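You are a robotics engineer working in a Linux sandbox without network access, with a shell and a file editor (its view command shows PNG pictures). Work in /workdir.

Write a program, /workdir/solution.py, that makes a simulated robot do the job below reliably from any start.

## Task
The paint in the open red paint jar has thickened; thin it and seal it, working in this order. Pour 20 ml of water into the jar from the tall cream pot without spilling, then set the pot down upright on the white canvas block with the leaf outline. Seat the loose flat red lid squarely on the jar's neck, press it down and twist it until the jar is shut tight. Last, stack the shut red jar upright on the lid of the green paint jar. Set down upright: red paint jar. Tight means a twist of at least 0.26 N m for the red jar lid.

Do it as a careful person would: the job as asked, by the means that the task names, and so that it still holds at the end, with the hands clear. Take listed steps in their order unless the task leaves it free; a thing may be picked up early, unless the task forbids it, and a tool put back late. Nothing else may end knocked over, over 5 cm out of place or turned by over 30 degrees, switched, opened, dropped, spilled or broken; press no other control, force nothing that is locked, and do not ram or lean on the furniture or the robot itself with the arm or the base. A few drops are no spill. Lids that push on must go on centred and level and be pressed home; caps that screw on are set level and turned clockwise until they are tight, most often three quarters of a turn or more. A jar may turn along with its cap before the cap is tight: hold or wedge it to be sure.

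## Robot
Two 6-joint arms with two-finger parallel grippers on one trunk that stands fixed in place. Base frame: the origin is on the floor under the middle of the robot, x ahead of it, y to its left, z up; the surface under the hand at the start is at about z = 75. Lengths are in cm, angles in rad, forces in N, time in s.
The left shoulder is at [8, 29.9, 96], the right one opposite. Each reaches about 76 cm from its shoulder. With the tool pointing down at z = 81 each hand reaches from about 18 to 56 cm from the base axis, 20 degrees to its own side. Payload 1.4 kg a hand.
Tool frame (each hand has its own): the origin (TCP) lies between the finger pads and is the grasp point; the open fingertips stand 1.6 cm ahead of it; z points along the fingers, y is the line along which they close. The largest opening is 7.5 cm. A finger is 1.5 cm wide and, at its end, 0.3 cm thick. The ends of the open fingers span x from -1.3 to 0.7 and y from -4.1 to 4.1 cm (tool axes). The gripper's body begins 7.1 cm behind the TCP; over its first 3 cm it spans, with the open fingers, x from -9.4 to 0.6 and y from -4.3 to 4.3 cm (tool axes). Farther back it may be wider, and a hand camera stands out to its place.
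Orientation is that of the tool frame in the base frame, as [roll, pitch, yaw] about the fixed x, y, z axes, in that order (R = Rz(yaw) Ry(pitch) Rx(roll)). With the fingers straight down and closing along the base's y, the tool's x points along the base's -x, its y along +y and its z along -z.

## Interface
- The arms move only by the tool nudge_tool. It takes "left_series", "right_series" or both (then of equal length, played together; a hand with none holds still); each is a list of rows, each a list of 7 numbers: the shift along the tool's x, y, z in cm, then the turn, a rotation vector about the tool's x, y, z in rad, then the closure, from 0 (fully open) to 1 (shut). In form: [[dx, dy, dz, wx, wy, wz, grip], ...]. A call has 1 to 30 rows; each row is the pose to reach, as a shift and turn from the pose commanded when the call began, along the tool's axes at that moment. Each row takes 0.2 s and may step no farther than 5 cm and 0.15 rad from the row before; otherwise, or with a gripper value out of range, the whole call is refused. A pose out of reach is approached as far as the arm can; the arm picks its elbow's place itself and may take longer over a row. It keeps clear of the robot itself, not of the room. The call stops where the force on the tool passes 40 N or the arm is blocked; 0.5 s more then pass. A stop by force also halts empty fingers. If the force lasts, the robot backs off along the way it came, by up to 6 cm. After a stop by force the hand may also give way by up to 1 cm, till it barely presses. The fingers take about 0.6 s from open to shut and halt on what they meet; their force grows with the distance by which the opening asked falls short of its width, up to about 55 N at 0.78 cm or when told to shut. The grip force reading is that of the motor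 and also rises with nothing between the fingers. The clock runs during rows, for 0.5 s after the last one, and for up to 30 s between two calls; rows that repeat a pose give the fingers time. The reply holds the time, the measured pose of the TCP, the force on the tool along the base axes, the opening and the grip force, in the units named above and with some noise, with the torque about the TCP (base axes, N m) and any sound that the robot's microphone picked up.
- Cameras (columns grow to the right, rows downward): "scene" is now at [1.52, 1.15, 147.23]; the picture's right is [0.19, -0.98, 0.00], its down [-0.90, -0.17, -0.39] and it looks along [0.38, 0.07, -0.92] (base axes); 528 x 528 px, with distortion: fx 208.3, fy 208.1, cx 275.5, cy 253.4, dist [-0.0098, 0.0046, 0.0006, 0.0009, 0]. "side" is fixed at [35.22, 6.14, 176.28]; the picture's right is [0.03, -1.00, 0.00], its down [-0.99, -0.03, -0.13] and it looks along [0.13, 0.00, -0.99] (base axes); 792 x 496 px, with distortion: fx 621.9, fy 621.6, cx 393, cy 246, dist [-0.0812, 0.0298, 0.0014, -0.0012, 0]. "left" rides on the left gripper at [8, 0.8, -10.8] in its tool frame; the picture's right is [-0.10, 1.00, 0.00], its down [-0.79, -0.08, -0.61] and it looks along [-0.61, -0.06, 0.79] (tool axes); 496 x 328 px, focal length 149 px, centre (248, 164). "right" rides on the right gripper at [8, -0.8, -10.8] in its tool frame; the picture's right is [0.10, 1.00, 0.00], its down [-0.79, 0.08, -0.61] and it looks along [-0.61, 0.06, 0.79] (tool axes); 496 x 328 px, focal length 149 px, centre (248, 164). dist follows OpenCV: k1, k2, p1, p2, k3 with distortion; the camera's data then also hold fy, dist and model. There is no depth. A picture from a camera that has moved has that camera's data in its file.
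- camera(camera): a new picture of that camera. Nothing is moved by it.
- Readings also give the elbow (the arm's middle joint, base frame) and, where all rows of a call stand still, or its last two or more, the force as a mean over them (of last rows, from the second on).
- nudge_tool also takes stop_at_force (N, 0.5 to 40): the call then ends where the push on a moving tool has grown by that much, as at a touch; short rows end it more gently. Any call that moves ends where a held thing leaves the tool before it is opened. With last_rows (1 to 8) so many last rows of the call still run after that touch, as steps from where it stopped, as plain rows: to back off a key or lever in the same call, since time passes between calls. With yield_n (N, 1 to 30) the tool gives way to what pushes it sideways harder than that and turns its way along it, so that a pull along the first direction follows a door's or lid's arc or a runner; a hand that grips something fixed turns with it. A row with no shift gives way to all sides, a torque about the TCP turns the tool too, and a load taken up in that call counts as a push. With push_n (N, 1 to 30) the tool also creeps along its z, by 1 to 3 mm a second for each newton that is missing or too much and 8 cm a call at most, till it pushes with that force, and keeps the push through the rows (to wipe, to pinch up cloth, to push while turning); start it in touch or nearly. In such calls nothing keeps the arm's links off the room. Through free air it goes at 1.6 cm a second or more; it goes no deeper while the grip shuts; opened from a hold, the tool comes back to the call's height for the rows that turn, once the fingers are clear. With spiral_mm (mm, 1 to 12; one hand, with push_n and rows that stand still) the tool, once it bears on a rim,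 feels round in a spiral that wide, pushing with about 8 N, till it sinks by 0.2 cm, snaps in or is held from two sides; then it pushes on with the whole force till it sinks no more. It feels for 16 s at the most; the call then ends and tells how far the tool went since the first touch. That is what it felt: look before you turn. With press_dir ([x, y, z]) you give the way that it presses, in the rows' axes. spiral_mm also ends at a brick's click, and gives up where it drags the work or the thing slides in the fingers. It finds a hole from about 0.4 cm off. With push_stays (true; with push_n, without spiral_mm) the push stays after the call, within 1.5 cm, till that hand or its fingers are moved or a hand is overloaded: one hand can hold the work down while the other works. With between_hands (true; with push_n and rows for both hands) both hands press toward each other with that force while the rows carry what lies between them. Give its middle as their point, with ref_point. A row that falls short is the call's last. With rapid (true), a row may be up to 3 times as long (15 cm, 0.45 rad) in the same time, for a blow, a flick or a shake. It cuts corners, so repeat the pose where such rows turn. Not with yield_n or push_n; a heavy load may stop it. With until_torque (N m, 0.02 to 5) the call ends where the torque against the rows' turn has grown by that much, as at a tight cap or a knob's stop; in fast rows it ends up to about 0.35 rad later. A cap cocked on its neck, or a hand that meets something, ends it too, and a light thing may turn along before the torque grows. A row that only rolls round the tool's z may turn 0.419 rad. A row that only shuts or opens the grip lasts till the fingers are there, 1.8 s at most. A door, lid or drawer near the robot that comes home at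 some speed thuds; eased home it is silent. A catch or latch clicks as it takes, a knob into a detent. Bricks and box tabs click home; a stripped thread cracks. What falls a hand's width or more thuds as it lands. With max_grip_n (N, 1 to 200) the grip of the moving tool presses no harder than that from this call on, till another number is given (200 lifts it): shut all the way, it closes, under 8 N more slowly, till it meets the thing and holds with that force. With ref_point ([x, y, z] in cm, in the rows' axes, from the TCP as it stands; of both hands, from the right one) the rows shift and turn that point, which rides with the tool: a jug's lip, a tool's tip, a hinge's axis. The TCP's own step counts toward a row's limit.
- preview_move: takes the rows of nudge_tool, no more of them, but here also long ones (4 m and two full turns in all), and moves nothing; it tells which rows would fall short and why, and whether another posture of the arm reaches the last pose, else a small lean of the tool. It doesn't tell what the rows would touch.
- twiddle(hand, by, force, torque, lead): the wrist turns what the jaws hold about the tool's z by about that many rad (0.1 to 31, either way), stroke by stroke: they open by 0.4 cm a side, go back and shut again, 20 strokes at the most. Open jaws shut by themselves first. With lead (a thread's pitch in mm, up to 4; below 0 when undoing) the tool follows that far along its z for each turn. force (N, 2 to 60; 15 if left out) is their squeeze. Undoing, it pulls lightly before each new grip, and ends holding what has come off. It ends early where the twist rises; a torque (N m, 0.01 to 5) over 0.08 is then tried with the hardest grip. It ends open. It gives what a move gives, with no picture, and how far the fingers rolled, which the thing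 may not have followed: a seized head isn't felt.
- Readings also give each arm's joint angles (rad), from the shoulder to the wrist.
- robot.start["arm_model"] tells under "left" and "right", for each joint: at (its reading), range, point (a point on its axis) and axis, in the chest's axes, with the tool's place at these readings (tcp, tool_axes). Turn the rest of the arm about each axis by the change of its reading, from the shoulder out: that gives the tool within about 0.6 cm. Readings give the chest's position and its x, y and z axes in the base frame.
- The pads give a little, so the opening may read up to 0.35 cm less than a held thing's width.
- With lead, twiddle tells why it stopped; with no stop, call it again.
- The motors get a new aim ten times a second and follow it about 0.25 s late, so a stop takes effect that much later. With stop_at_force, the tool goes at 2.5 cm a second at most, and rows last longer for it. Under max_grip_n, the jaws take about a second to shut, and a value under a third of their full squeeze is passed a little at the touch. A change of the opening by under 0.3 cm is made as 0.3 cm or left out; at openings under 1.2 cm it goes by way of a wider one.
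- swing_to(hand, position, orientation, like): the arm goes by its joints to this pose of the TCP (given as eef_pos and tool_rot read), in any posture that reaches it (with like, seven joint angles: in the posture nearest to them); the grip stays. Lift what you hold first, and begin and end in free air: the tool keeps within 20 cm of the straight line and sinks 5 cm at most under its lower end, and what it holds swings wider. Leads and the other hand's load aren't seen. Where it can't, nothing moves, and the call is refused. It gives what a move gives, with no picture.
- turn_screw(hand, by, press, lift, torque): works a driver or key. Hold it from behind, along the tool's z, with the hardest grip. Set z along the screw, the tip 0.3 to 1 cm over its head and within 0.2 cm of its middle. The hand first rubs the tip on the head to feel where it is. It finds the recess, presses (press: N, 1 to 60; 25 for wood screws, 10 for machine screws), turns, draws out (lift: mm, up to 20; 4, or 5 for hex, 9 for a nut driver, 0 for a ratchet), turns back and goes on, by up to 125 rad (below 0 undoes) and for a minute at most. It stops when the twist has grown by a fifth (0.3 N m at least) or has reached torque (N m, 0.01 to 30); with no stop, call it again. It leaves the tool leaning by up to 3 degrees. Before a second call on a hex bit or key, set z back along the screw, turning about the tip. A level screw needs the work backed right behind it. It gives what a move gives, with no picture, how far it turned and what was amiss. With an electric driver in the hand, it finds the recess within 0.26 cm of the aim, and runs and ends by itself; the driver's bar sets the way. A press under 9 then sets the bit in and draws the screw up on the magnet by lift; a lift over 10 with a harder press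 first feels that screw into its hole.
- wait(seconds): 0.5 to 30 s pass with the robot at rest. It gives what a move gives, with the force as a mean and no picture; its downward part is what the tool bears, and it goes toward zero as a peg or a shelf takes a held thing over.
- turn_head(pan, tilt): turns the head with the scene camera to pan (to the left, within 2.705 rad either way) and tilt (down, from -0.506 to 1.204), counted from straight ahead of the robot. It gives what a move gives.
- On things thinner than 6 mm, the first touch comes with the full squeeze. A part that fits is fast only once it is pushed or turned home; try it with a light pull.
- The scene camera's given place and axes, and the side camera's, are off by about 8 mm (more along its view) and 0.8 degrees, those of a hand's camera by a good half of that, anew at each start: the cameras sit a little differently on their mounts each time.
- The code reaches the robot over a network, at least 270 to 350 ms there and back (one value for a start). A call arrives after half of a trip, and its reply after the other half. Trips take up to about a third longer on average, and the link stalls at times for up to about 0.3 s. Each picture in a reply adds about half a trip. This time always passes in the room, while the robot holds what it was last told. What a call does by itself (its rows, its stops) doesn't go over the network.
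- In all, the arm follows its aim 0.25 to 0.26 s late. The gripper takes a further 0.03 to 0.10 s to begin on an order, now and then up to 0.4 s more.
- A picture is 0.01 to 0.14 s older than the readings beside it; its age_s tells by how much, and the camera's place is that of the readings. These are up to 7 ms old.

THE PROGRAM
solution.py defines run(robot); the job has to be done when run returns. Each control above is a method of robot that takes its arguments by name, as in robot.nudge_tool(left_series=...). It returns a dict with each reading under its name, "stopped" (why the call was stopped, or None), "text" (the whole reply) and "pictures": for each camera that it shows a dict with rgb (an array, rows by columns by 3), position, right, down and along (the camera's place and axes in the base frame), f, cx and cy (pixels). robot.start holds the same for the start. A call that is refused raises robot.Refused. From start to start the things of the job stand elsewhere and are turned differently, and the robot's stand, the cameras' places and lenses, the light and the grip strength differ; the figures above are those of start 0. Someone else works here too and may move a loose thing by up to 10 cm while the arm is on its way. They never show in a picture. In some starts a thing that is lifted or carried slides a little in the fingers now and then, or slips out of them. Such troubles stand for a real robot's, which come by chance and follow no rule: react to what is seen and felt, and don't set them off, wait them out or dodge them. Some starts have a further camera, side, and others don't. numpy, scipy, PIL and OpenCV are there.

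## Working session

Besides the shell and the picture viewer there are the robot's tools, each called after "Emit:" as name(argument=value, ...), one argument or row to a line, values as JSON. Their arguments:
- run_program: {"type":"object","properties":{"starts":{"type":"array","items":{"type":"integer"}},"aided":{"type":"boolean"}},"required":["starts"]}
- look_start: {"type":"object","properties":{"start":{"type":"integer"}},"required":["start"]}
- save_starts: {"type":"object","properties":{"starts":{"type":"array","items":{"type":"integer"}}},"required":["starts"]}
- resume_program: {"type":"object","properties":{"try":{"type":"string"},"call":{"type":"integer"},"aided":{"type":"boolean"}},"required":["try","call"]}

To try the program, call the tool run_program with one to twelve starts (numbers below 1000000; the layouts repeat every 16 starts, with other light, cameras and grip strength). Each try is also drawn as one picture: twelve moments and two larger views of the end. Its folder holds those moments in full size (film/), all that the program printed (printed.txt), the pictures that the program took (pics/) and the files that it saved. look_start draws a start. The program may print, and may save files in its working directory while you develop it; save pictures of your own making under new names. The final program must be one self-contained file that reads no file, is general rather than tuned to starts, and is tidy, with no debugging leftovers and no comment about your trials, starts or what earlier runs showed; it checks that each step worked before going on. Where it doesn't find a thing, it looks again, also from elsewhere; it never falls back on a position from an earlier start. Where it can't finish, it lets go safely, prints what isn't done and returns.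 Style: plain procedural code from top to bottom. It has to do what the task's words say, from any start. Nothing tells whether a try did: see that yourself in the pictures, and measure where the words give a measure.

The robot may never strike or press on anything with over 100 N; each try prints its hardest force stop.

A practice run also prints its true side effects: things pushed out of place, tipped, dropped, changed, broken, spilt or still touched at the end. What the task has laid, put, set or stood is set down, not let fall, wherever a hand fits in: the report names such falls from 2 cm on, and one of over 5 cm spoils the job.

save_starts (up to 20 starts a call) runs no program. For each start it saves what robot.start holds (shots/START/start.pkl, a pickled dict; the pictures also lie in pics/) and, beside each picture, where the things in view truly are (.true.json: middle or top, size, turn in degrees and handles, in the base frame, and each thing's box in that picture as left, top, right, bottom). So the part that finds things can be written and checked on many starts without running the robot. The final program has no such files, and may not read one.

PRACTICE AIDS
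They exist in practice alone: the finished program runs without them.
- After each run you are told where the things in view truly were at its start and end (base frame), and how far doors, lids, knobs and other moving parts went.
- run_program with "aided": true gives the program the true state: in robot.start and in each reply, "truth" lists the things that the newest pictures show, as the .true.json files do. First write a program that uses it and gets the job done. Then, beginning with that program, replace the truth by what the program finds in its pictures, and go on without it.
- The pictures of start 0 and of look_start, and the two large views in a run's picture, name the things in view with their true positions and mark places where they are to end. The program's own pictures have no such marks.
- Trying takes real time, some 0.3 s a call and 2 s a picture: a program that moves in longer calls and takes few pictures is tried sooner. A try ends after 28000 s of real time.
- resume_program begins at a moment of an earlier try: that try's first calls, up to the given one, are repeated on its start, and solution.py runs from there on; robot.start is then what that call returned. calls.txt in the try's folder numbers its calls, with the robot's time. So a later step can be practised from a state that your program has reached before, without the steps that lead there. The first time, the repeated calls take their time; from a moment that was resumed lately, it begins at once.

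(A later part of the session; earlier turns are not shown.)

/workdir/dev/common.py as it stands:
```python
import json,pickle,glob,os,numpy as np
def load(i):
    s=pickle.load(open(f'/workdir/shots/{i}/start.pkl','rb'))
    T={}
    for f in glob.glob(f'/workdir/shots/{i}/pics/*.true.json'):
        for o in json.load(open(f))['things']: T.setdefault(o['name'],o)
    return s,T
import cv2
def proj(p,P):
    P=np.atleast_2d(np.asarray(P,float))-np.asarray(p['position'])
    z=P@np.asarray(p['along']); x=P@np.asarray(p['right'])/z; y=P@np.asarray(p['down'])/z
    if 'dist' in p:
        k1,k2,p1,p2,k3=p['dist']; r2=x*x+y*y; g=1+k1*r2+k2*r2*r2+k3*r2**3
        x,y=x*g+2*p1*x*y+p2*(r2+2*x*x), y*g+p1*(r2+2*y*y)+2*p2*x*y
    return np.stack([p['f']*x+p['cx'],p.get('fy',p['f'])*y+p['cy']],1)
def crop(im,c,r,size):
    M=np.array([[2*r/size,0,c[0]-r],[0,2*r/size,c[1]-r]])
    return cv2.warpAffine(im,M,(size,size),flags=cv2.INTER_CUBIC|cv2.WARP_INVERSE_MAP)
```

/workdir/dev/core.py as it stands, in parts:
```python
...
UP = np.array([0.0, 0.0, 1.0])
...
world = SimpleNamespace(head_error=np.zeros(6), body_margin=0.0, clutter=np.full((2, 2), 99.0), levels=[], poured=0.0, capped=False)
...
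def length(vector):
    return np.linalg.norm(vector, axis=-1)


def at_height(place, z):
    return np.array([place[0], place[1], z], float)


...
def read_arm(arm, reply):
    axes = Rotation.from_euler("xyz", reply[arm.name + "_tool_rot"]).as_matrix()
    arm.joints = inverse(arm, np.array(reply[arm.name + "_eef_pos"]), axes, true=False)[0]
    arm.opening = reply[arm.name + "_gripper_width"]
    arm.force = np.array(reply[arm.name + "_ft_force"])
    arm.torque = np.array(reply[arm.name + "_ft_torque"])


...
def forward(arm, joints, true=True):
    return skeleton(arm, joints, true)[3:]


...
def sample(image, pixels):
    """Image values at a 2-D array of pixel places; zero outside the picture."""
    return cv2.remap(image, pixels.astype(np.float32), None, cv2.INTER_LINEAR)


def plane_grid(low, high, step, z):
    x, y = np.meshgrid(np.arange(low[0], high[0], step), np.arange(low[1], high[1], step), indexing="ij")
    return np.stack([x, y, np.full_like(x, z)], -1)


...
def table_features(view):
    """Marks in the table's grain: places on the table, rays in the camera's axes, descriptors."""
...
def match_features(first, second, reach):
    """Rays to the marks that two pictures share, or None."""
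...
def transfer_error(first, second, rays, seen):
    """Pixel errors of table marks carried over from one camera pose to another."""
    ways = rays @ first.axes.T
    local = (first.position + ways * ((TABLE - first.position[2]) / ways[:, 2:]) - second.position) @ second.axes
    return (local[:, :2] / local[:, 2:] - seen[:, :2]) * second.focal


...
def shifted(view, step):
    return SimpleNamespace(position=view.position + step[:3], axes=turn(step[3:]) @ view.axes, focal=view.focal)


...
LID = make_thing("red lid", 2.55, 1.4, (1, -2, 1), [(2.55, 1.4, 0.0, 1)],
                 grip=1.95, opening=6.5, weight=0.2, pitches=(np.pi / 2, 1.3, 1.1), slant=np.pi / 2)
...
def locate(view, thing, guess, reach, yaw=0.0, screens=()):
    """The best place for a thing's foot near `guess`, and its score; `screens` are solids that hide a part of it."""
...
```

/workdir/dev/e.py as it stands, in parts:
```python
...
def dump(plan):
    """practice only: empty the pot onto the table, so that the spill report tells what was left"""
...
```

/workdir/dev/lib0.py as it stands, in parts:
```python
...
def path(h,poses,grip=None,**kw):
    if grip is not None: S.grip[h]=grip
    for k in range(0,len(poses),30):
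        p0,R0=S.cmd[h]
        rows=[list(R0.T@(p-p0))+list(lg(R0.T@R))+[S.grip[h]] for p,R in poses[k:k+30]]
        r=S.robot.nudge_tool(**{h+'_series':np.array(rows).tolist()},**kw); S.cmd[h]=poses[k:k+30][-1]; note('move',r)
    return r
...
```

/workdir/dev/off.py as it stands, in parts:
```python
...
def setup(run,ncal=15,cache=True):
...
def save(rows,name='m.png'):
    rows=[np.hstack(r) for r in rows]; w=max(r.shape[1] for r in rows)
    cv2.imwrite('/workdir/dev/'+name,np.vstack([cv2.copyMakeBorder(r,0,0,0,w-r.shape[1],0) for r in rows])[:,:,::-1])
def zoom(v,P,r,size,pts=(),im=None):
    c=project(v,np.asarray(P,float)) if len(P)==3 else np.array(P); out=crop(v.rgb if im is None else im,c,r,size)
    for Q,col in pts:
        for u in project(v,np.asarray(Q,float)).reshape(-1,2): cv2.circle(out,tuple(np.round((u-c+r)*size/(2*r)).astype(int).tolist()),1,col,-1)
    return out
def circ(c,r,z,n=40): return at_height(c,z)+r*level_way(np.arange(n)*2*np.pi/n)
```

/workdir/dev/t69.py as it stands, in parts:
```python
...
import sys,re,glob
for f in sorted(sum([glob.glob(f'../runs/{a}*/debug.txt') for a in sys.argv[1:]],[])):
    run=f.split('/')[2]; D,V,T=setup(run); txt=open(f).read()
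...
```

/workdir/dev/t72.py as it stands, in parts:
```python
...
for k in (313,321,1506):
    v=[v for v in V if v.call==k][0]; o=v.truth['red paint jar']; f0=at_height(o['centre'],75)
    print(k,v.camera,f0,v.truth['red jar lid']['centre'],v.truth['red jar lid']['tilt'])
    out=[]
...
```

View /workdir/dev/m.png

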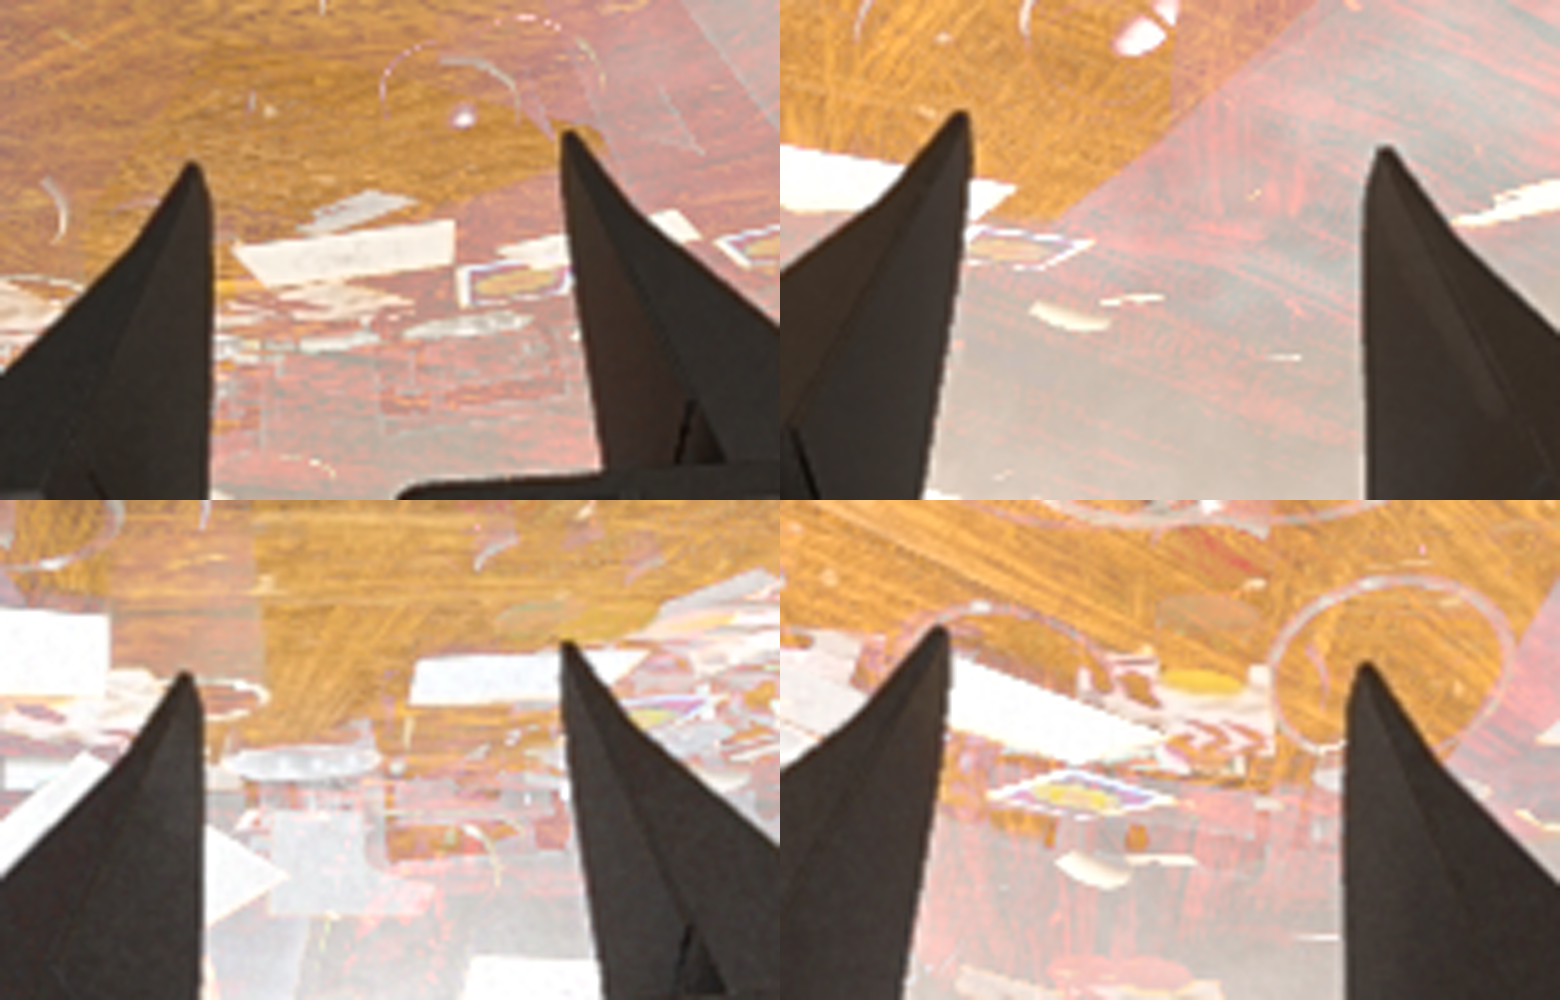

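```bash
cd /workdir/dev && cat > t74.py <<'EOF'
from off import *
import sys,glob
def tips(views):
    bright=np.max([v.rgb for v in views],(0,3)).astype(np.float32)
    low=np.array([180,125]); g=plane_grid(low,(320,175),0.1,0)[...,:2]
    s=sample(bright,g); dark=s<(np.percentile(s,3)+np.median(s))/2
    out=[]
    for half in (slice(0,700),slice(700,None)):
        p=g[half][dark[half]]; p=p[p[:,1]<p[:,1].min()+1.5]; out.append(p.mean(0))
    return np.array(out)
R=[]
for f in sorted(sum([glob.glob(f'../runs/{a}*/log.pkl') for a in ('038','040','042','047','057')],[])):
    run=f.split('/')[2]
    if os.path.exists(f'cache/{run}.pkl') : os.remove(f'cache/{run}.pkl')
    D,V,T=setup(run)
    for a in world.arms:
        H=[v for v in V if v.arm is a][:7]; t=tips(H); v=H[0]
        rays=np.c_[(t-v.middle)/v.focal,np.ones(2)]
        R.append(dict(run=run,arm=a.name,rays=rays,mount=a.mount,read=a.read_mount,f=v.focal[0],off=a.offsets,sag=a.sag,t=t))
pickle.dump(R,open('cache/tips.pkl','wb'))
EOF
time python3 t74.py | tail -3
cat > t75.py <<'EOF'
from off import *
R=pickle.load(open('cache/tips.pkl','rb'))
O=[]
for r in R:
    w=r['rays']@r['mount'][1].T
    # same x for both tips, separation 7.7
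    d=7.7/length(w[1]-w[0])
    P=r['mount'][0]+d*w
    al=(r['mount'][0]-r['read'][0])@r['read'][1]
    O.append(np.r_[P.mean(0),(P[1]-P[0])[[0,2]]])
    print(r['run'],r['arm'][0],'f %.1f'%r['f'],'mid',P.mean(0),'diff',P[1]-P[0],'mount(cam axes)',al)
print(np.mean(O,0),np.std(O,0))
EOF
python3 t75.py
```

```text
Still running in the background as job /tmp/bash_jobs.1000/29fc406fa6aa (pid 10509).
```

```bash
cat /tmp/bash_jobs.1000/29fc406fa6aa/stdout /tmp/bash_jobs.1000/29fc406fa6aa/stderr | cut -c1-130
```

```text
calibration: 89 pairs of pictures agree within 0.49 px
calibration: 91 pairs of pictures agree within 0.51 px
calibration: 91 pairs of pictures agree within 0.55 px
038_start100 l f 148.8 mid [ 0.67 -0.03  1.15] diff [-0.21  7.68  0.46] mount(cam axes) [-0.35 -0.07 -0.4 ]
038_start100 r f 148.8 mid [ 0.7  -0.03  1.16] diff [ 0.22  7.69 -0.33] mount(cam axes) [-0.35 -0.24  0.3 ]
038_start101 l f 148.8 mid [-5.69  2.77 13.72] diff [-1.26  7.58 -0.44] mount(cam axes) [ 0.35  0.35 -0.29]
038_start101 r f 148.8 mid [ 0.52 -0.13  1.08] diff [ 0.27  7.68 -0.42] mount(cam axes) [-0.23 -0.2  -0.02]
038_start96 l f 148.8 mid [0.68 0.07 1.07] diff [-0.28  7.69  0.38] mount(cam axes) [ 0.21  0.05 -0.6 ]
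038_start96 r f 148.8 mid [ 0.61 -0.28  1.19] diff [ 0.25  7.68 -0.48] mount(cam axes) [0.31 0.04 1.14]
038_start97 l f 148.8 mid [ 0.68 -0.01  1.19] diff [-0.21  7.69  0.41] mount(cam axes) [0.28 0.07 0.11]
038_start97 r f 148.8 mid [ 0.79 -0.1   1.1 ] diff [ 0.25  7.69 -0.36] mount(cam axes) [-0.16  0.34  0.24]
038_start98 l f 148.8 mid [0.63 0.09 1.17] diff [-0.32  7.68  0.44] mount(cam axes) [-0.09  0.37 -0.73]
038_start98 r f 148.8 mid [ 0.74 -0.13  1.08] diff [ 0.26  7.69 -0.39] mount(cam axes) [ 0.11 -0.11 -0.46]
038_start99 l f 148.8 mid [0.67 0.06 1.23] diff [-0.25  7.69  0.38] mount(cam axes) [-0.2   0.06 -0.77]
038_start99 r f 148.8 mid [ 0.74 -0.15  1.16] diff [ 0.25  7.69 -0.4 ] mount(cam axes) [ 0.29 -0.38 -0.24]
040_start102 l f 148.8 mid [0.67 0.13 1.2 ] diff [-0.3   7.68  0.41] mount(cam axes) [-0.09  0.03 -0.08]
040_start102 r f 148.8 mid [ 0.57 -0.13  1.04] diff [ 0.3   7.68 -0.41] mount(cam axes) [ 0.25 -0.18 -0.33]
040_start104 l f 148.8 mid [0.73 0.04 1.13] diff [-0.24  7.68  0.45] mount(cam axes) [-0.31 -0.14 -0.01]
040_start104 r f 148.8 mid [0.6  0.04 1.08] diff [ 0.21  7.69 -0.41] mount(cam axes) [-0.19 -0.12  0.39]
040_start105 l f 148.8 mid [0.74 0.09 1.09] diff [-0.29  7.68  0.42] mount(cam axes) [-0.52 -0.35 -0.21]
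040_start105 r f 148.8 mid [ 0.61 -0.01  1.14] diff [ 0.26  7.68 -0.42] mount(cam axes) [ 0.04  0.16 -0.36]
040_start106 l f 148.8 mid [0.69 0.03 1.21] diff [-0.27  7.68  0.44] mount(cam axes) [-0.2   0.41 -0.18]
040_start106 r f 148.8 mid [ 0.74 -0.04  1.13] diff [ 0.23  7.69 -0.38] mount(cam axes) [-0.17  0.05 -0.01]
040_start108 l f 148.8 mid [0.66 0.03 1.17] diff [-0.18  7.68  0.44] mount(cam axes) [0.21 0.23 0.15]
040_start108 r f 148.8 mid [0.66 0.   1.05] diff [ 0.28  7.69 -0.37] mount(cam axes) [ 0.15  0.22 -0.59]
040_start97 l f 148.8 mid [ 0.6  -0.01  1.15] diff [-0.2   7.69  0.41] mount(cam axes) [0.29 0.15 0.13]
040_start97 r f 148.8 mid [ 0.81 -0.06  1.21] diff [ 0.25  7.69 -0.38] mount(cam axes) [-0.13  0.25  0.33]
042_start101 l f 148.8 mid [0.75 0.06 1.22] diff [-0.23  7.69  0.37] mount(cam axes) [ 0.36  0.34 -0.29]
042_start101 r f 148.8 mid [ 0.52 -0.11  1.16] diff [ 0.27  7.68 -0.42] mount(cam axes) [-0.21 -0.24  0.05]
042_start103 l f 148.8 mid [0.62 0.02 1.25] diff [-0.23  7.69  0.4 ] mount(cam axes) [ 0.34 -0.11  0.43]
042_start103 r f 148.8 mid [ 0.77 -0.11  0.99] diff [ 0.25  7.68 -0.41] mount(cam axes) [ 0.21 -0.    0.15]
042_start105 l f 148.8 mid [0.74 0.11 1.1 ] diff [-0.3   7.68  0.41] mount(cam axes) [-0.5  -0.38 -0.21]
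042_start105 r f 148.8 mid [ 0.63 -0.05  1.14] diff [ 0.26  7.68 -0.41] mount(cam axes) [ 0.03  0.16 -0.35]
042_start107 l f 148.8 mid [0.69 0.02 1.23] diff [-0.16  7.69  0.39] mount(cam axes) [ 0.04 -0.31 -0.14]
042_start107 r f 148.8 mid [0.63 0.09 1.12] diff [ 0.21  7.68 -0.45] mount(cam axes) [-0.05  0.21 -0.24]
042_start110 l f 148.8 mid [0.69 0.05 1.19] diff [-0.26  7.68  0.44] mount(cam axes) [0.3  0.07 0.6 ]
042_start110 r f 148.8 mid [ 0.63 -0.14  1.15] diff [ 0.25  7.69 -0.4 ] mount(cam axes) [-0.12 -0.03  0.  ]
042_start98 l f 148.8 mid [0.63 0.09 1.15] diff [-0.31  7.68  0.43] mount(cam axes) [-0.1   0.38 -0.75]
042_start98 r f 148.8 mid [ 0.75 -0.14  1.11] diff [ 0.26  7.69 -0.38] mount(cam axes) [ 0.11 -0.14 -0.44]
047_start203 l f 148.8 mid [0.7  0.04 1.18] diff [-0.23  7.69  0.41] mount(cam axes) [-0.01  0.33 -0.71]
047_start203 r f 148.8 mid [ 0.57 -0.09  1.05] diff [ 0.23  7.69 -0.34] mount(cam axes) [-0.   -0.03 -0.29]
047_start205 l f 148.8 mid [0.72 0.02 1.14] diff [-0.29  7.68  0.42] mount(cam axes) [-0.03 -0.04  0.11]
047_start205 r f 148.8 mid [ 0.75 -0.03  1.28] diff [ 0.24  7.69 -0.41] mount(cam axes) [-0.37 -0.2   0.09]
047_start206 l f 148.8 mid [0.75 0.03 1.17] diff [-0.21  7.69  0.39] mount(cam axes) [-0.22 -0.54 -0.94]
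047_start206 r f 148.8 mid [ 0.73 -0.02  1.12] diff [ 0.21  7.68 -0.46] mount(cam axes) [0.24 0.26 0.66]
047_start207 l f 148.8 mid [0.73 0.05 1.2 ] diff [-0.29  7.68  0.38] mount(cam axes) [-0.32 -0.41  0.28]
047_start207 r f 148.8 mid [ 0.77 -0.13  1.1 ] diff [ 0.28  7.69 -0.34] mount(cam axes) [-0.08 -0.01 -0.79]
047_start208 l f 148.8 mid [0.79 0.03 1.15] diff [-0.19  7.69  0.37] mount(cam axes) [-0.1   0.13  0.8 ]
047_start208 r f 148.8 mid [ 0.7  -0.04  1.17] diff [ 0.27  7.69 -0.33] mount(cam axes) [ 0.07 -0.35  0.09]
047_start209 l f 148.8 mid [0.7  0.07 1.22] diff [-0.26  7.69  0.39] mount(cam axes) [-0.02 -0.03  0.78]
047_start209 r f 148.8 mid [0.82 0.04 1.13] diff [ 0.22  7.69 -0.42] mount(cam axes) [ 0.05  0.3  -0.33]
047_start210 l f 148.8 mid [0.68 0.1  1.11] diff [-0.25  7.68  0.44] mount(cam axes) [-0.38 -0.04  0.14]
047_start210 r f 148.8 mid [ 0.58 -0.07  1.  ] diff [ 0.27  7.68 -0.43] mount(cam axes) [0.45 0.23 0.36]
047_start211 l f 148.8 mid [0.72 0.11 1.27] diff [-0.25  7.69  0.38] mount(cam axes) [-0.18  0.4  -0.25]
047_start211 r f 148.8 mid [ 0.62 -0.03  1.1 ] diff [ 0.24  7.69 -0.4 ] mount(cam axes) [ 0.04  0.2  -0.1 ]
047_start212 l f 148.8 mid [0.63 0.02 1.14] diff [-0.24  7.68  0.44] mount(cam axes) [ 0.13 -0.09  0.35]
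047_start212 r f 148.8 mid [ 0.54 -0.05  1.21] diff [ 0.19  7.69 -0.37] mount(cam axes) [-0.65 -0.29 -0.33]
047_start213 l f 148.8 mid [0.68 0.15 1.13] diff [-0.24  7.69  0.39] mount(cam axes) [-0.07  0.08  0.31]
047_start213 r f 148.8 mid [ 0.57 -0.02  1.04] diff [ 0.22  7.68 -0.46] mount(cam axes) [ 0.09  0.42 -0.93]
047_start214 l f 148.8 mid [ 0.68 -0.03  1.23] diff [-0.2   7.69  0.43] mount(cam axes) [-0.08 -0.02  0.02]
047_start214 r f 148.8 mid [ 0.7  -0.13  0.97] diff [ 0.3   7.69 -0.37] mount(cam axes) [ 0.4  -0.25 -0.45]
047_start215 l f 148.8 mid [0.59 0.05 1.25] diff [-0.24  7.69  0.4 ] mount(cam axes) [ 0.27 -0.14  0.12]
047_start215 r f 148.8 mid [ 0.78 -0.18  1.15] diff [ 0.3   7.69 -0.34] mount(cam axes) [ 0.16 -0.26  1.24]
057_start300 l f 148.8 mid [0.69 0.06 1.02] diff [-0.25  7.69  0.36] mount(cam axes) [-0.15  0.21 -0.36]
057_start300 r f 148.8 mid [0.68 0.05 0.98] diff [ 0.24  7.68 -0.42] mount(cam axes) [ 0.43  0.32 -0.06]
057_start301 l f 148.8 mid [ 0.71 -0.02  1.22] diff [-0.24  7.69  0.38] mount(cam axes) [ 0.19 -0.31 -0.89]
057_start301 r f 148.8 mid [0.79 0.   1.15] diff [ 0.25  7.69 -0.36] mount(cam axes) [ 0.31 -0.39  0.69]
057_start302 l f 148.8 mid [0.62 0.08 1.18] diff [-0.24  7.69  0.42] mount(cam axes) [ 0.17  0.3  -0.04]
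057_start302 r f 148.8 mid [ 0.64 -0.14  1.14] diff [ 0.22  7.68 -0.47] mount(cam axes) [0.19 0.11 1.14]
057_start303 l f 148.8 mid [0.66 0.1  1.23] diff [-0.3   7.68  0.39] mount(cam axes) [-0.1   0.17  0.12]
057_start303 r f 148.8 mid [ 0.8  -0.09  1.1 ] diff [ 0.28  7.69 -0.39] mount(cam axes) [ 0.32 -0.19 -0.18]
057_start304 l f 148.8 mid [0.75 0.05 1.11] diff [-0.25  7.69  0.36] mount(cam axes) [-0.17 -0.44  0.36]
057_start304 r f 148.8 mid [0.61 0.06 1.15] diff [ 0.21  7.69 -0.39] mount(cam axes) [-0.13 -0.24 -0.21]
057_start305 l f 148.8 mid [0.77 0.01 1.23] diff [-0.24  7.69  0.34] mount(cam axes) [ 0.08 -0.15 -1.39]
057_start305 r f 148.8 mid [ 0.83 -0.06  1.09] diff [ 0.25  7.69 -0.36] mount(cam axes) [-0.04  0.02  0.6 ]
057_start306 l f 148.8 mid [0.7  0.02 1.23] diff [-0.22  7.69  0.4 ] mount(cam axes) [0.19 0.48 0.01]
057_start306 r f 148.8 mid [ 0.67 -0.01  1.12] diff [ 0.31  7.68 -0.37] mount(cam axes) [ 0.06 -0.3   0.79]
057_start307 l f 148.8 mid [0.67 0.03 1.26] diff [-0.25  7.68  0.41] mount(cam axes) [0.17 0.16 0.4 ]
057_start307 r f 148.8 mid [ 0.8  -0.03  1.14] diff [ 0.27  7.69 -0.34] mount(cam axes) [ 0.25 -0.58  0.47]
057_start308 l f 148.8 mid [0.67 0.13 1.15] diff [-0.29  7.69  0.35] mount(cam axes) [-0.03 -0.1   0.45]
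057_start308 r f 148.8 mid [ 0.6  -0.13  1.16] diff [ 0.23  7.69 -0.4 ] mount(cam axes) [-0.2  -0.83 -0.2 ]
057_start309 l f 148.8 mid [0.7  0.03 1.14] diff [-0.23  7.69  0.39] mount(cam axes) [0.11 0.21 0.42]
057_start309 r f 148.8 mid [ 0.79 -0.18  1.07] diff [ 0.21  7.68 -0.46] mount(cam axes) [0.22 0.13 1.05]
057_start310 l f 148.8 mid [0.65 0.05 1.22] diff [-0.3   7.69  0.35] mount(cam axes) [-0.32 -0.5  -0.31]
057_start310 r f 148.8 mid [0.77 0.02 1.2 ] diff [ 0.27  7.68 -0.43] mount(cam axes) [-0.21 -0.25 -0.18]
057_start312 l f 148.8 mid [0.66 0.05 1.16] diff [-0.27  7.68  0.41] mount(cam axes) [ 0.18 -0.24  1.17]
057_start312 r f 148.8 mid [0.66 0.03 1.07] diff [ 0.21  7.68 -0.49] mount(cam axes) [-0.23  0.26 -0.07]
[ 0.61  0.03  1.29 -0.01 -0.01] [0.69 0.31 1.37 0.28 0.4 ]

real	10m51.652s
user	15m27.345s
sys	0m15.429s
```

```bash
cd /workdir/dev && cat > t76.py <<'EOF'
# register later hand views on the calibration views: pose error
from off import *
import sys,re
for run in sys.argv[1:]:
    D,V,T=setup(run); txt=open(f'../runs/{run}/debug.txt').read()
    H=[v for v in V if v.arm][:14]; F=[table_features(v) for v in H]
    ks={int(k):n for k,n in re.findall(r'#(\d+) sight (\S+ ?[a-z]*) ',txt)}
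    print(run,[(a.name[0],a.offsets*100,round(a.sag,2)) for a in world.arms])
    for v in [v for v in V if v.call in ks][:16]:
        f=table_features(v); P=[(h,match_features(g,f,2.5)) for h,g in zip(H,F)]; P=[(h,p) for h,p in P if p]
        if len(P)<3: print(v.call,'few'); continue
        r=least_squares(lambda s:np.concatenate([transfer_error(h,shifted(v,s),*p).ravel() for h,p in P]),np.zeros(6),loss='soft_l1',x_scale=[1,1,1,.05,.05,.05])
        print(v.call,v.camera[0],ks[v.call].ljust(12),len(P),'dp',r.x[:3],'dr(deg)',np.degrees(r.x[3:]),'res %.2f'%np.median(abs(r.fun)),'q',v.joints)
EOF
python3 t76.py 057_start305 057_start300
```

```text
057_start305 [('l', array([ 0.09, -0.34,  0.58,  3.54,  3.95, -3.86]), np.float64(-0.01)), ('r', array([-0.05, -0.06,  0.84,  1.08,  0.07, 10.03]), np.float64(0.0))]
53 r leaf canvas  7 dp [ 0.51 -0.51  0.27] dr(deg) [ 0.86 -0.4   0.1 ] res 0.60 q [-0.88 -0.11  2.1   1.15  1.57 -0.1 ]
56 r red jar      14 dp [ 0.   -0.05  0.02] dr(deg) [-0.19  0.01 -0.2 ] res 0.59 q [ 0.71  0.77  1.17  0.9   1.57 -0.1 ]
60 l red jar      14 dp [-0.09  0.06  0.06] dr(deg) [ 0.41  0.1  -0.02] res 0.70 q [0.72 0.58 1.57 0.38 1.54 0.04]
64 l pot          10 dp [-0.05  0.15 -0.31] dr(deg) [ 0.59 -0.09 -0.08] res 0.87 q [ 1.12  0.96  0.76  0.81  1.47 -0.05]
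71 r leaf canvas  6 dp [ 0.46 -0.41  0.02] dr(deg) [ 0.88 -0.79  0.19] res 0.51 q [-0.87 -0.11  2.1   1.15  1.57 -0.1 ]
74 r red jar      14 dp [-0.02 -0.13  0.1 ] dr(deg) [-0.1   0.12 -0.16] res 0.64 q [ 0.72  0.78  1.17  0.9   1.57 -0.1 ]
77 r red jar      14 dp [-0.15  0.14 -0.04] dr(deg) [-0.16 -0.1   0.12] res 0.63 q [ 0.71  0.83  1.09  0.95  1.57 -0.1 ]
81 r pot          13 dp [-0.13  0.04  0.05] dr(deg) [ 0.1  -0.31  0.06] res 0.51 q [ 0.35 -0.16  2.28  0.62  1.14 -0.89]
111 r leaf canvas  7 dp [ 0.66 -0.67  0.85] dr(deg) [1.02 0.19 0.07] res 0.62 q [-0.87 -0.13  2.03  1.23  1.57 -0.1 ]
114 r red jar      13 dp [-0.01 -0.11  0.  ] dr(deg) [-0.17 -0.02 -0.16] res 0.61 q [ 0.71  0.77  1.18  0.91  1.57 -0.1 ]
118 l red jar      14 dp [-0.11  0.03  0.03] dr(deg) [0.43 0.02 0.06] res 0.68 q [0.73 0.57 1.59 0.37 1.53 0.05]
122 l pot          9 dp [-0.14  0.05 -0.45] dr(deg) [ 0.7  -0.28  0.12] res 0.84 q [ 1.09  1.06  0.56  0.92  1.45 -0.07]
129 r leaf canvas  6 dp [ 0.43 -0.57  0.06] dr(deg) [ 1.   -0.7   0.22] res 0.54 q [-0.88 -0.13  2.03  1.23  1.57 -0.1 ]
132 r red jar      13 dp [-0.01 -0.04  0.01] dr(deg) [-0.2  -0.06 -0.18] res 0.61 q [ 0.71  0.77  1.17  0.91  1.57 -0.09]
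136 l red jar      14 dp [-0.06  0.08 -0.02] dr(deg) [ 0.36  0.03 -0.06] res 0.70 q [0.73 0.57 1.59 0.38 1.53 0.05]
140 l pot          9 dp [-0.11  0.27 -0.3 ] dr(deg) [ 0.52 -0.06 -0.14] res 0.87 q [ 1.09  1.05  0.58  0.9   1.45 -0.07]
057_start300 [('l', array([ 0.05, -0.12,  0.24, -4.57, -1.68,  3.53]), np.float64(0.03)), ('r', array([-0.54,  0.21,  0.32, -1.7 ,  4.5 , -0.49]), np.float64(0.02))]
53 r leaf canvas  9 dp [ 0.29 -0.18  0.22] dr(deg) [ 0.57 -0.55  0.38] res 0.53 q [-0.77 -0.05  2.04  1.17  1.53  0.  ]
56 r red jar      14 dp [ 0.04 -0.06  0.01] dr(deg) [-0.03 -0.08 -0.13] res 0.57 q [0.56 0.92 0.92 1.05 1.52 0.  ]
59 r red jar      14 dp [-0.1   0.14  0.03] dr(deg) [ 0.02 -0.08  0.19] res 0.57 q [0.55 0.96 0.84 1.08 1.53 0.  ]
63 r pot          13 dp [0.03 0.01 0.07] dr(deg) [ 0.37 -0.28  0.3 ] res 0.38 q [-0.08 -0.13  2.25  0.69  1.07 -0.86]
144 r pot          3 dp [-0.03 -0.24  0.41] dr(deg) [ 0.95 -0.17  0.6 ] res 0.42 q [-0.76 -0.35  2.38  0.56  1.53  0.  ]
148 r red jar      14 dp [ 0.06 -0.09  0.03] dr(deg) [ 0.05 -0.04 -0.2 ] res 0.60 q [0.54 0.97 0.82 1.09 1.52 0.01]
165 r red lid      9 dp [-0.05  0.07  0.28] dr(deg) [0.58 0.02 0.18] res 0.80 q [0.39 0.39 1.98 0.75 1.8  1.43]
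179 r red jar      13 dp [-0.2  0.1 -0. ] dr(deg) [-0.37 -0.52 -0.15] res 0.74 q [ 0.94  0.62  1.46  1.08  1.52 -1.44]
236 r red jar      13 dp [-0.1  -0.11 -0.05] dr(deg) [-0.27 -0.54 -0.28] res 0.71 q [ 0.95  0.61  1.46  1.08  1.52 -1.44]
357 r green jar    13 dp [0.   0.04 0.  ] dr(deg) [ 0.54 -0.23  0.09] res 0.56 q [ 0.19  0.51  1.4   1.24  1.52 -1.2 ]
370 r red jar      13 dp [0.11 0.06 0.14] dr(deg) [ 0.54 -0.08  0.28] res 0.61 q [-0.09  0.42  1.47  0.99  1.53  0.01]
```

```bash
cd /workdir/dev && cat > t77.py <<'EOF'
# lid seating: estimated vs true offset, along/across heading
from off import *
import sys,re,glob
ims=[]
for f in sorted(sum([glob.glob(f'../runs/{a}*/debug.txt') for a in sys.argv[1:]],[])):
    run=f.split('/')[2]; txt=open(f).read()
    M=re.findall(r'#(\d+) mouth \[(.*?)\] off \[(.*?)\] (\S+)',txt)
    if not M: continue
    D,V,T=setup(run); L=re.findall(r'#(\d+) lid in hand \[(.*?)\] \[(.*?)\] (\S+)',txt)
    E=[]
    for k,_,off,s in M:
        v=[v for v in V if v.call==int(k)][0]; off=np.array(off.split(),float)
        p,R=forward(v.arm,v.joints); w=-at_height(R[:,0],0); n=np.cross(UP,w)
        if not v.truth: continue
        t=np.subtract(v.truth['red jar lid']['centre'],v.truth['red paint jar']['centre'])-off; E.append((t@w,t@n))
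    k,a,b,s=L[0]; a,b=np.array(a.split(),float),np.array(b.split(),float)
    v=[v for v in V if v.call==int(k)][0]; p,R=forward(v.arm,v.joints)
    sc=[locate(v,LID,p+R@b+dz*UP,1.0)[1] for dz in np.arange(-.8,.81,.2)]
    z=re.findall(r'touch \[(.*?)\]',txt)
    print(run[9:],v.camera[0],'touches',len(z),'z0',z[0].split()[2],'hand',b-a,b[2],'err',np.mean(E,0),len(E),'mouth',M[0][3],'dz',np.round(np.array(sc)*100).astype(int))
    f=p+R@b
    if len(ims)<12: ims.append(zoom(v,f+UP,42,400,[(circ(f,2.55,f[2]),(255,255,0)),(circ(f,2.55,f[2]+1.4),(0,255,0))])); cv2.putText(ims[-1],run[9:],(2,20),0,.6,(0,0,255),2)
save([ims[i:i+4] for i in range(0,len(ims),4)])
EOF
python3 t77.py 057 047
```

```text
203 l touches 4 z0 -0.12 hand [ 0.05 -0.03  0.  ] 2.03 err [ 0.05 -0.03] 1 mouth 0.31 dz [78 81 82 80 76 68 57 45 39]
205 r touches 7 z0 -0.08 hand [0.31 0.1  0.  ] 1.76 err [ 0.27 -0.01] 1 mouth 0.24 dz [74 80 83 83 79 72 59 46 40]
206 l touches 6 z0 -0.07 hand [ 0.11 -0.06  0.  ] 1.93 err [ 0.07 -0.04] 1 mouth 0.21 dz [79 81 81 79 74 65 53 42 39]
208 l touches 11 z0 -0.14 hand [-0.04 -0.07  0.  ] 2.09 err [0.05 0.12] 2 mouth 0.34 dz [59 67 73 75 74 68 58 46 38]
209 r touches 22 z0 -0.06 hand [0.25 0.12 0.  ] 1.75 err [ 0.25 -0.16] 3 mouth 0.40 dz [64 70 74 75 74 69 60 48 39]
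210 l touches 13 z0 -0.19 hand [ 0.15 -0.    0.  ] 1.94 err [ 0.07 -0.  ] 2 mouth 0.31 dz [79 84 86 86 82 75 63 47 41]
211 l touches 2 z0 -0.16 hand [0.12 0.01 0.  ] 2.03 err [ 0.05 -0.04] 1 mouth 0.27 dz [71 74 75 73 68 59 48 39 35]
212 l touches 2 z0 -0.22 hand [ 0.25 -0.07  0.  ] 1.88 err [0.01 0.05] 1 mouth 0.25 dz [67 75 81 83 82 77 65 49 39]
213 l touches 9 z0 -0.18 hand [0.05 0.07 0.  ] 2.28 err [0.07 0.03] 1 mouth 0.21 dz [76 78 78 75 70 62 52 41 36]
214 l touches 2 z0 -0.05 hand [ 0.14 -0.11  0.  ] 1.94 err [-0.01 -0.04] 1 mouth 0.31 dz [73 77 78 76 70 60 47 42 39]
215 r touches 5 z0 -0.21 hand [ 0.03 -0.08  0.  ] 2.11 err [0.06 0.28] 1 mouth 0.40 dz [73 83 88 90 89 83 69 50 43]
300 r touches 18 z0 0.08 hand [0.26 0.13 0.  ] 1.81 err [ 0.29 -0.19] 2 mouth 0.24 dz [80 83 83 80 75 66 54 44 40]
302 l touches 9 z0 0.02 hand [-0.04 -0.02  0.  ] 1.97 err [0.05 0.02] 1 mouth 0.24 dz [72 77 79 79 75 67 55 42 37]
303 l touches 13 z0 -0.04 hand [0.24 0.01 0.  ] 1.81 err [ 0.05 -0.  ] 2 mouth 0.28 dz [79 82 83 81 76 66 52 43 41]
304 l touches 2 z0 -0.13 hand [ 0.12 -0.04  0.  ] 1.83 err [0.09 0.01] 1 mouth 0.22 dz [73 79 82 83 80 73 61 47 41]
305 r touches 178 z0 -0.11 hand [0.28 0.04 0.  ] 1.87 err [ 0.27 -0.03] 20 mouth 0.30 dz [63 72 78 81 81 78 69 56 44]
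306 l touches 9 z0 -0.26 hand [ 0.19 -0.08  0.  ] 1.96 err [0.04 0.03] 1 mouth 0.38 dz [75 79 81 81 77 69 58 44 37]
307 l touches 2 z0 -0.14 hand [ 0.02 -0.08  0.  ] 1.94 err [0.08 0.05] 1 mouth 0.25 dz [77 80 81 80 74 65 53 41 36]
308 l touches 4 z0 -0.12 hand [-0.03  0.05  0.  ] 1.95 err [0.05 0.01] 1 mouth 0.41 dz [81 85 87 86 83 74 58 42 39]
309 l touches 4 z0 -0.08 hand [-0.09 -0.06  0.  ] 1.93 err [ 0.04 -0.  ] 1 mouth 0.17 dz [62 68 70 70 66 57 45 35 31]
310 l touches 9 z0 -0.17 hand [ 0.28 -0.03  0.01] 1.68 err [0.12 0.01] 1 mouth 0.44 dz [83 85 85 83 77 65 51 41 38]
312 l touches 4 z0 -0.14 hand [-0.1  -0.04  0.  ] 2.01 err [0.01 0.09] 1 mouth 0.39 dz [73 80 83 82 76 65 48 39 36]
```

View /workdir/dev/m.png

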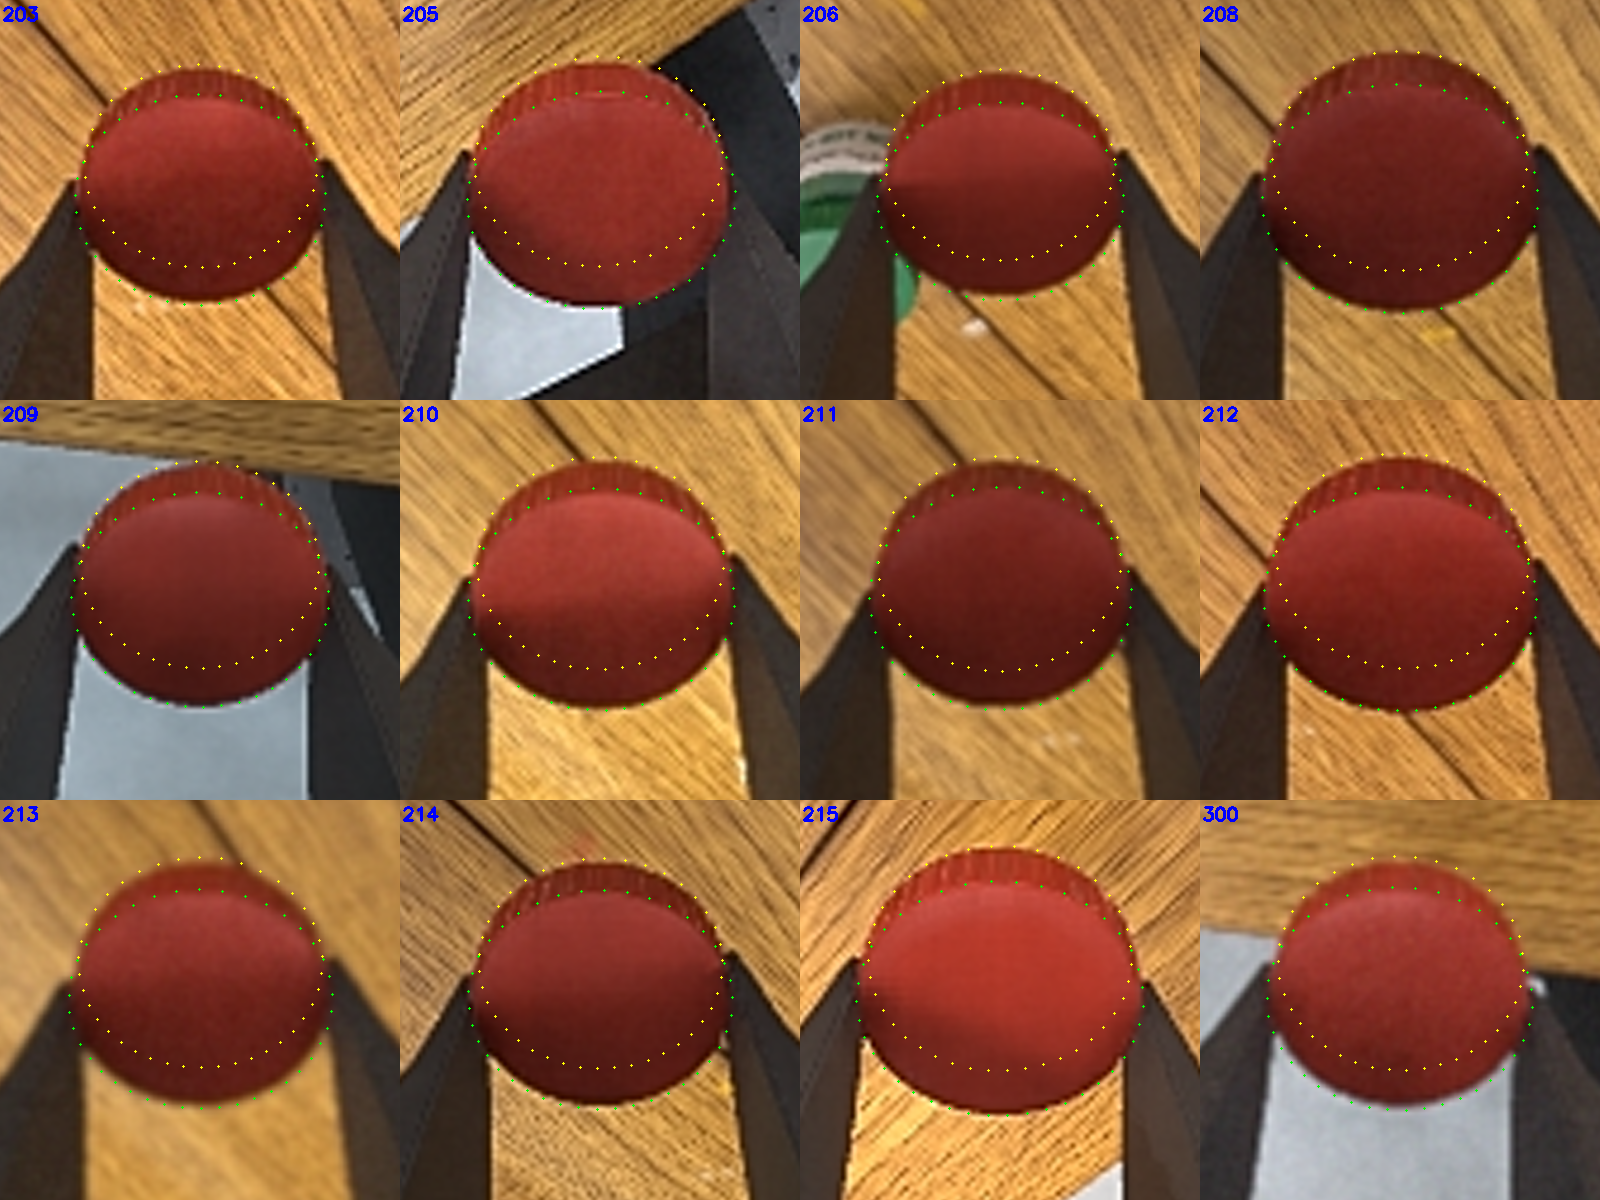

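```bash
cd /workdir/dev && cat > t78.py <<'EOF'
from off import *
import sys,re,glob
ims=[]
for run in sys.argv[1:]:
    txt=open(f'../runs/{run}/debug.txt').read()
    M=re.findall(r'#(\d+) mouth \[(.*?)\] off \[(.*?)\] (\S+)',txt)
    D,V,T=setup(run); L=re.findall(r'#(\d+) lid in hand \[(.*?)\] \[(.*?)\] (\S+)',txt)
    k,_,off,s=M[0]; off=np.array(off.split(),float); b=np.array(L[0][2].split(),float)
    v=[v for v in V if v.call==int(k)][0]; a=v.arm; read_arm(a,D['log'][int(k)-2]['reply'])
    p,R=forward(a,v.joints); p2,R2=forward(a,a.joints); w=-at_height(R[:,0],0); n=np.cross(UP,w); B=np.c_[w,n,UP]
    f=p+R@b; f2,s2=locate(v,LID,f,1.0); j=p2+R2@b-off
    print(run[9:],'view-read',(p+R@b-p2-R2@b)@B,'lid seen',(f2-f)@B,s2,'axes',R[:,2]@B,'true off',np.subtract(v.truth['red jar lid']['centre'],v.truth['red paint jar']['centre'])@B,'est',off@B,v.truth['red paint jar']['tilt'],v.truth['red jar lid']['tilt'])
    ims.append(zoom(v,f,45,600,[(circ(f,2.55,f[2]),(255,255,0)),(circ(f,2.55,f[2]+1.4),(0,255,0)),(circ(j,2.55,j[2]+4.7),(0,255,255)),(circ(j,2.25,j[2]+4.7),(0,0,255))]))
save([ims[i:i+3] for i in range(0,len(ims),3)])
EOF
python3 t78.py 057_start305 057_start300 047_start205 057_start304 057_start307 057_start308
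```

```text
305 view-read [ 0.27  0.02 -0.01] lid seen [0.04 0.01 0.  ] 0.606816322101865 axes [ 0. -0. -1.] true off [ 1.41 -0.08  3.7 ] est [ 1.11 -0.    6.  ] 0 0
300 view-read [ 0.11 -0.19  0.02] lid seen [-0.17  0.    0.  ] 0.5700741350297615 axes [ 0.  0. -1.] true off [ 1.13 -0.17  3.7 ] est [ 0.87 -0.02  6.  ] 0 0
205 view-read [ 0.17 -0.04  0.05] lid seen [-0.04 -0.04  0.  ] 0.5183163869005233 axes [ 0.    0.01 -1.  ] true off [1.42 0.08 3.7 ] est [1.15 0.09 6.  ] 0 0
304 view-read [ 0.01  0.04 -0.  ] lid seen [-0.08  0.02  0.  ] 0.5276820287936402 axes [-0.01 -0.   -1.  ] true off [0.89 0.08 3.7 ] est [0.8  0.07 6.  ] 0 1
307 view-read [-0.04 -0.01 -0.03] lid seen [-0.28  0.04  0.  ] 0.5397225105282613 axes [-0. -0. -1.] true off [0.94 0.   3.7 ] est [ 0.87 -0.05  6.  ] 0 0
308 view-read [ 0.04 -0.01 -0.02] lid seen [ 0. -0.  0.] 0.7558114608079297 axes [-0. -0. -1.] true off [ 1.08 -0.01  3.7 ] est [ 1.03 -0.02  6.  ] 0 0
```

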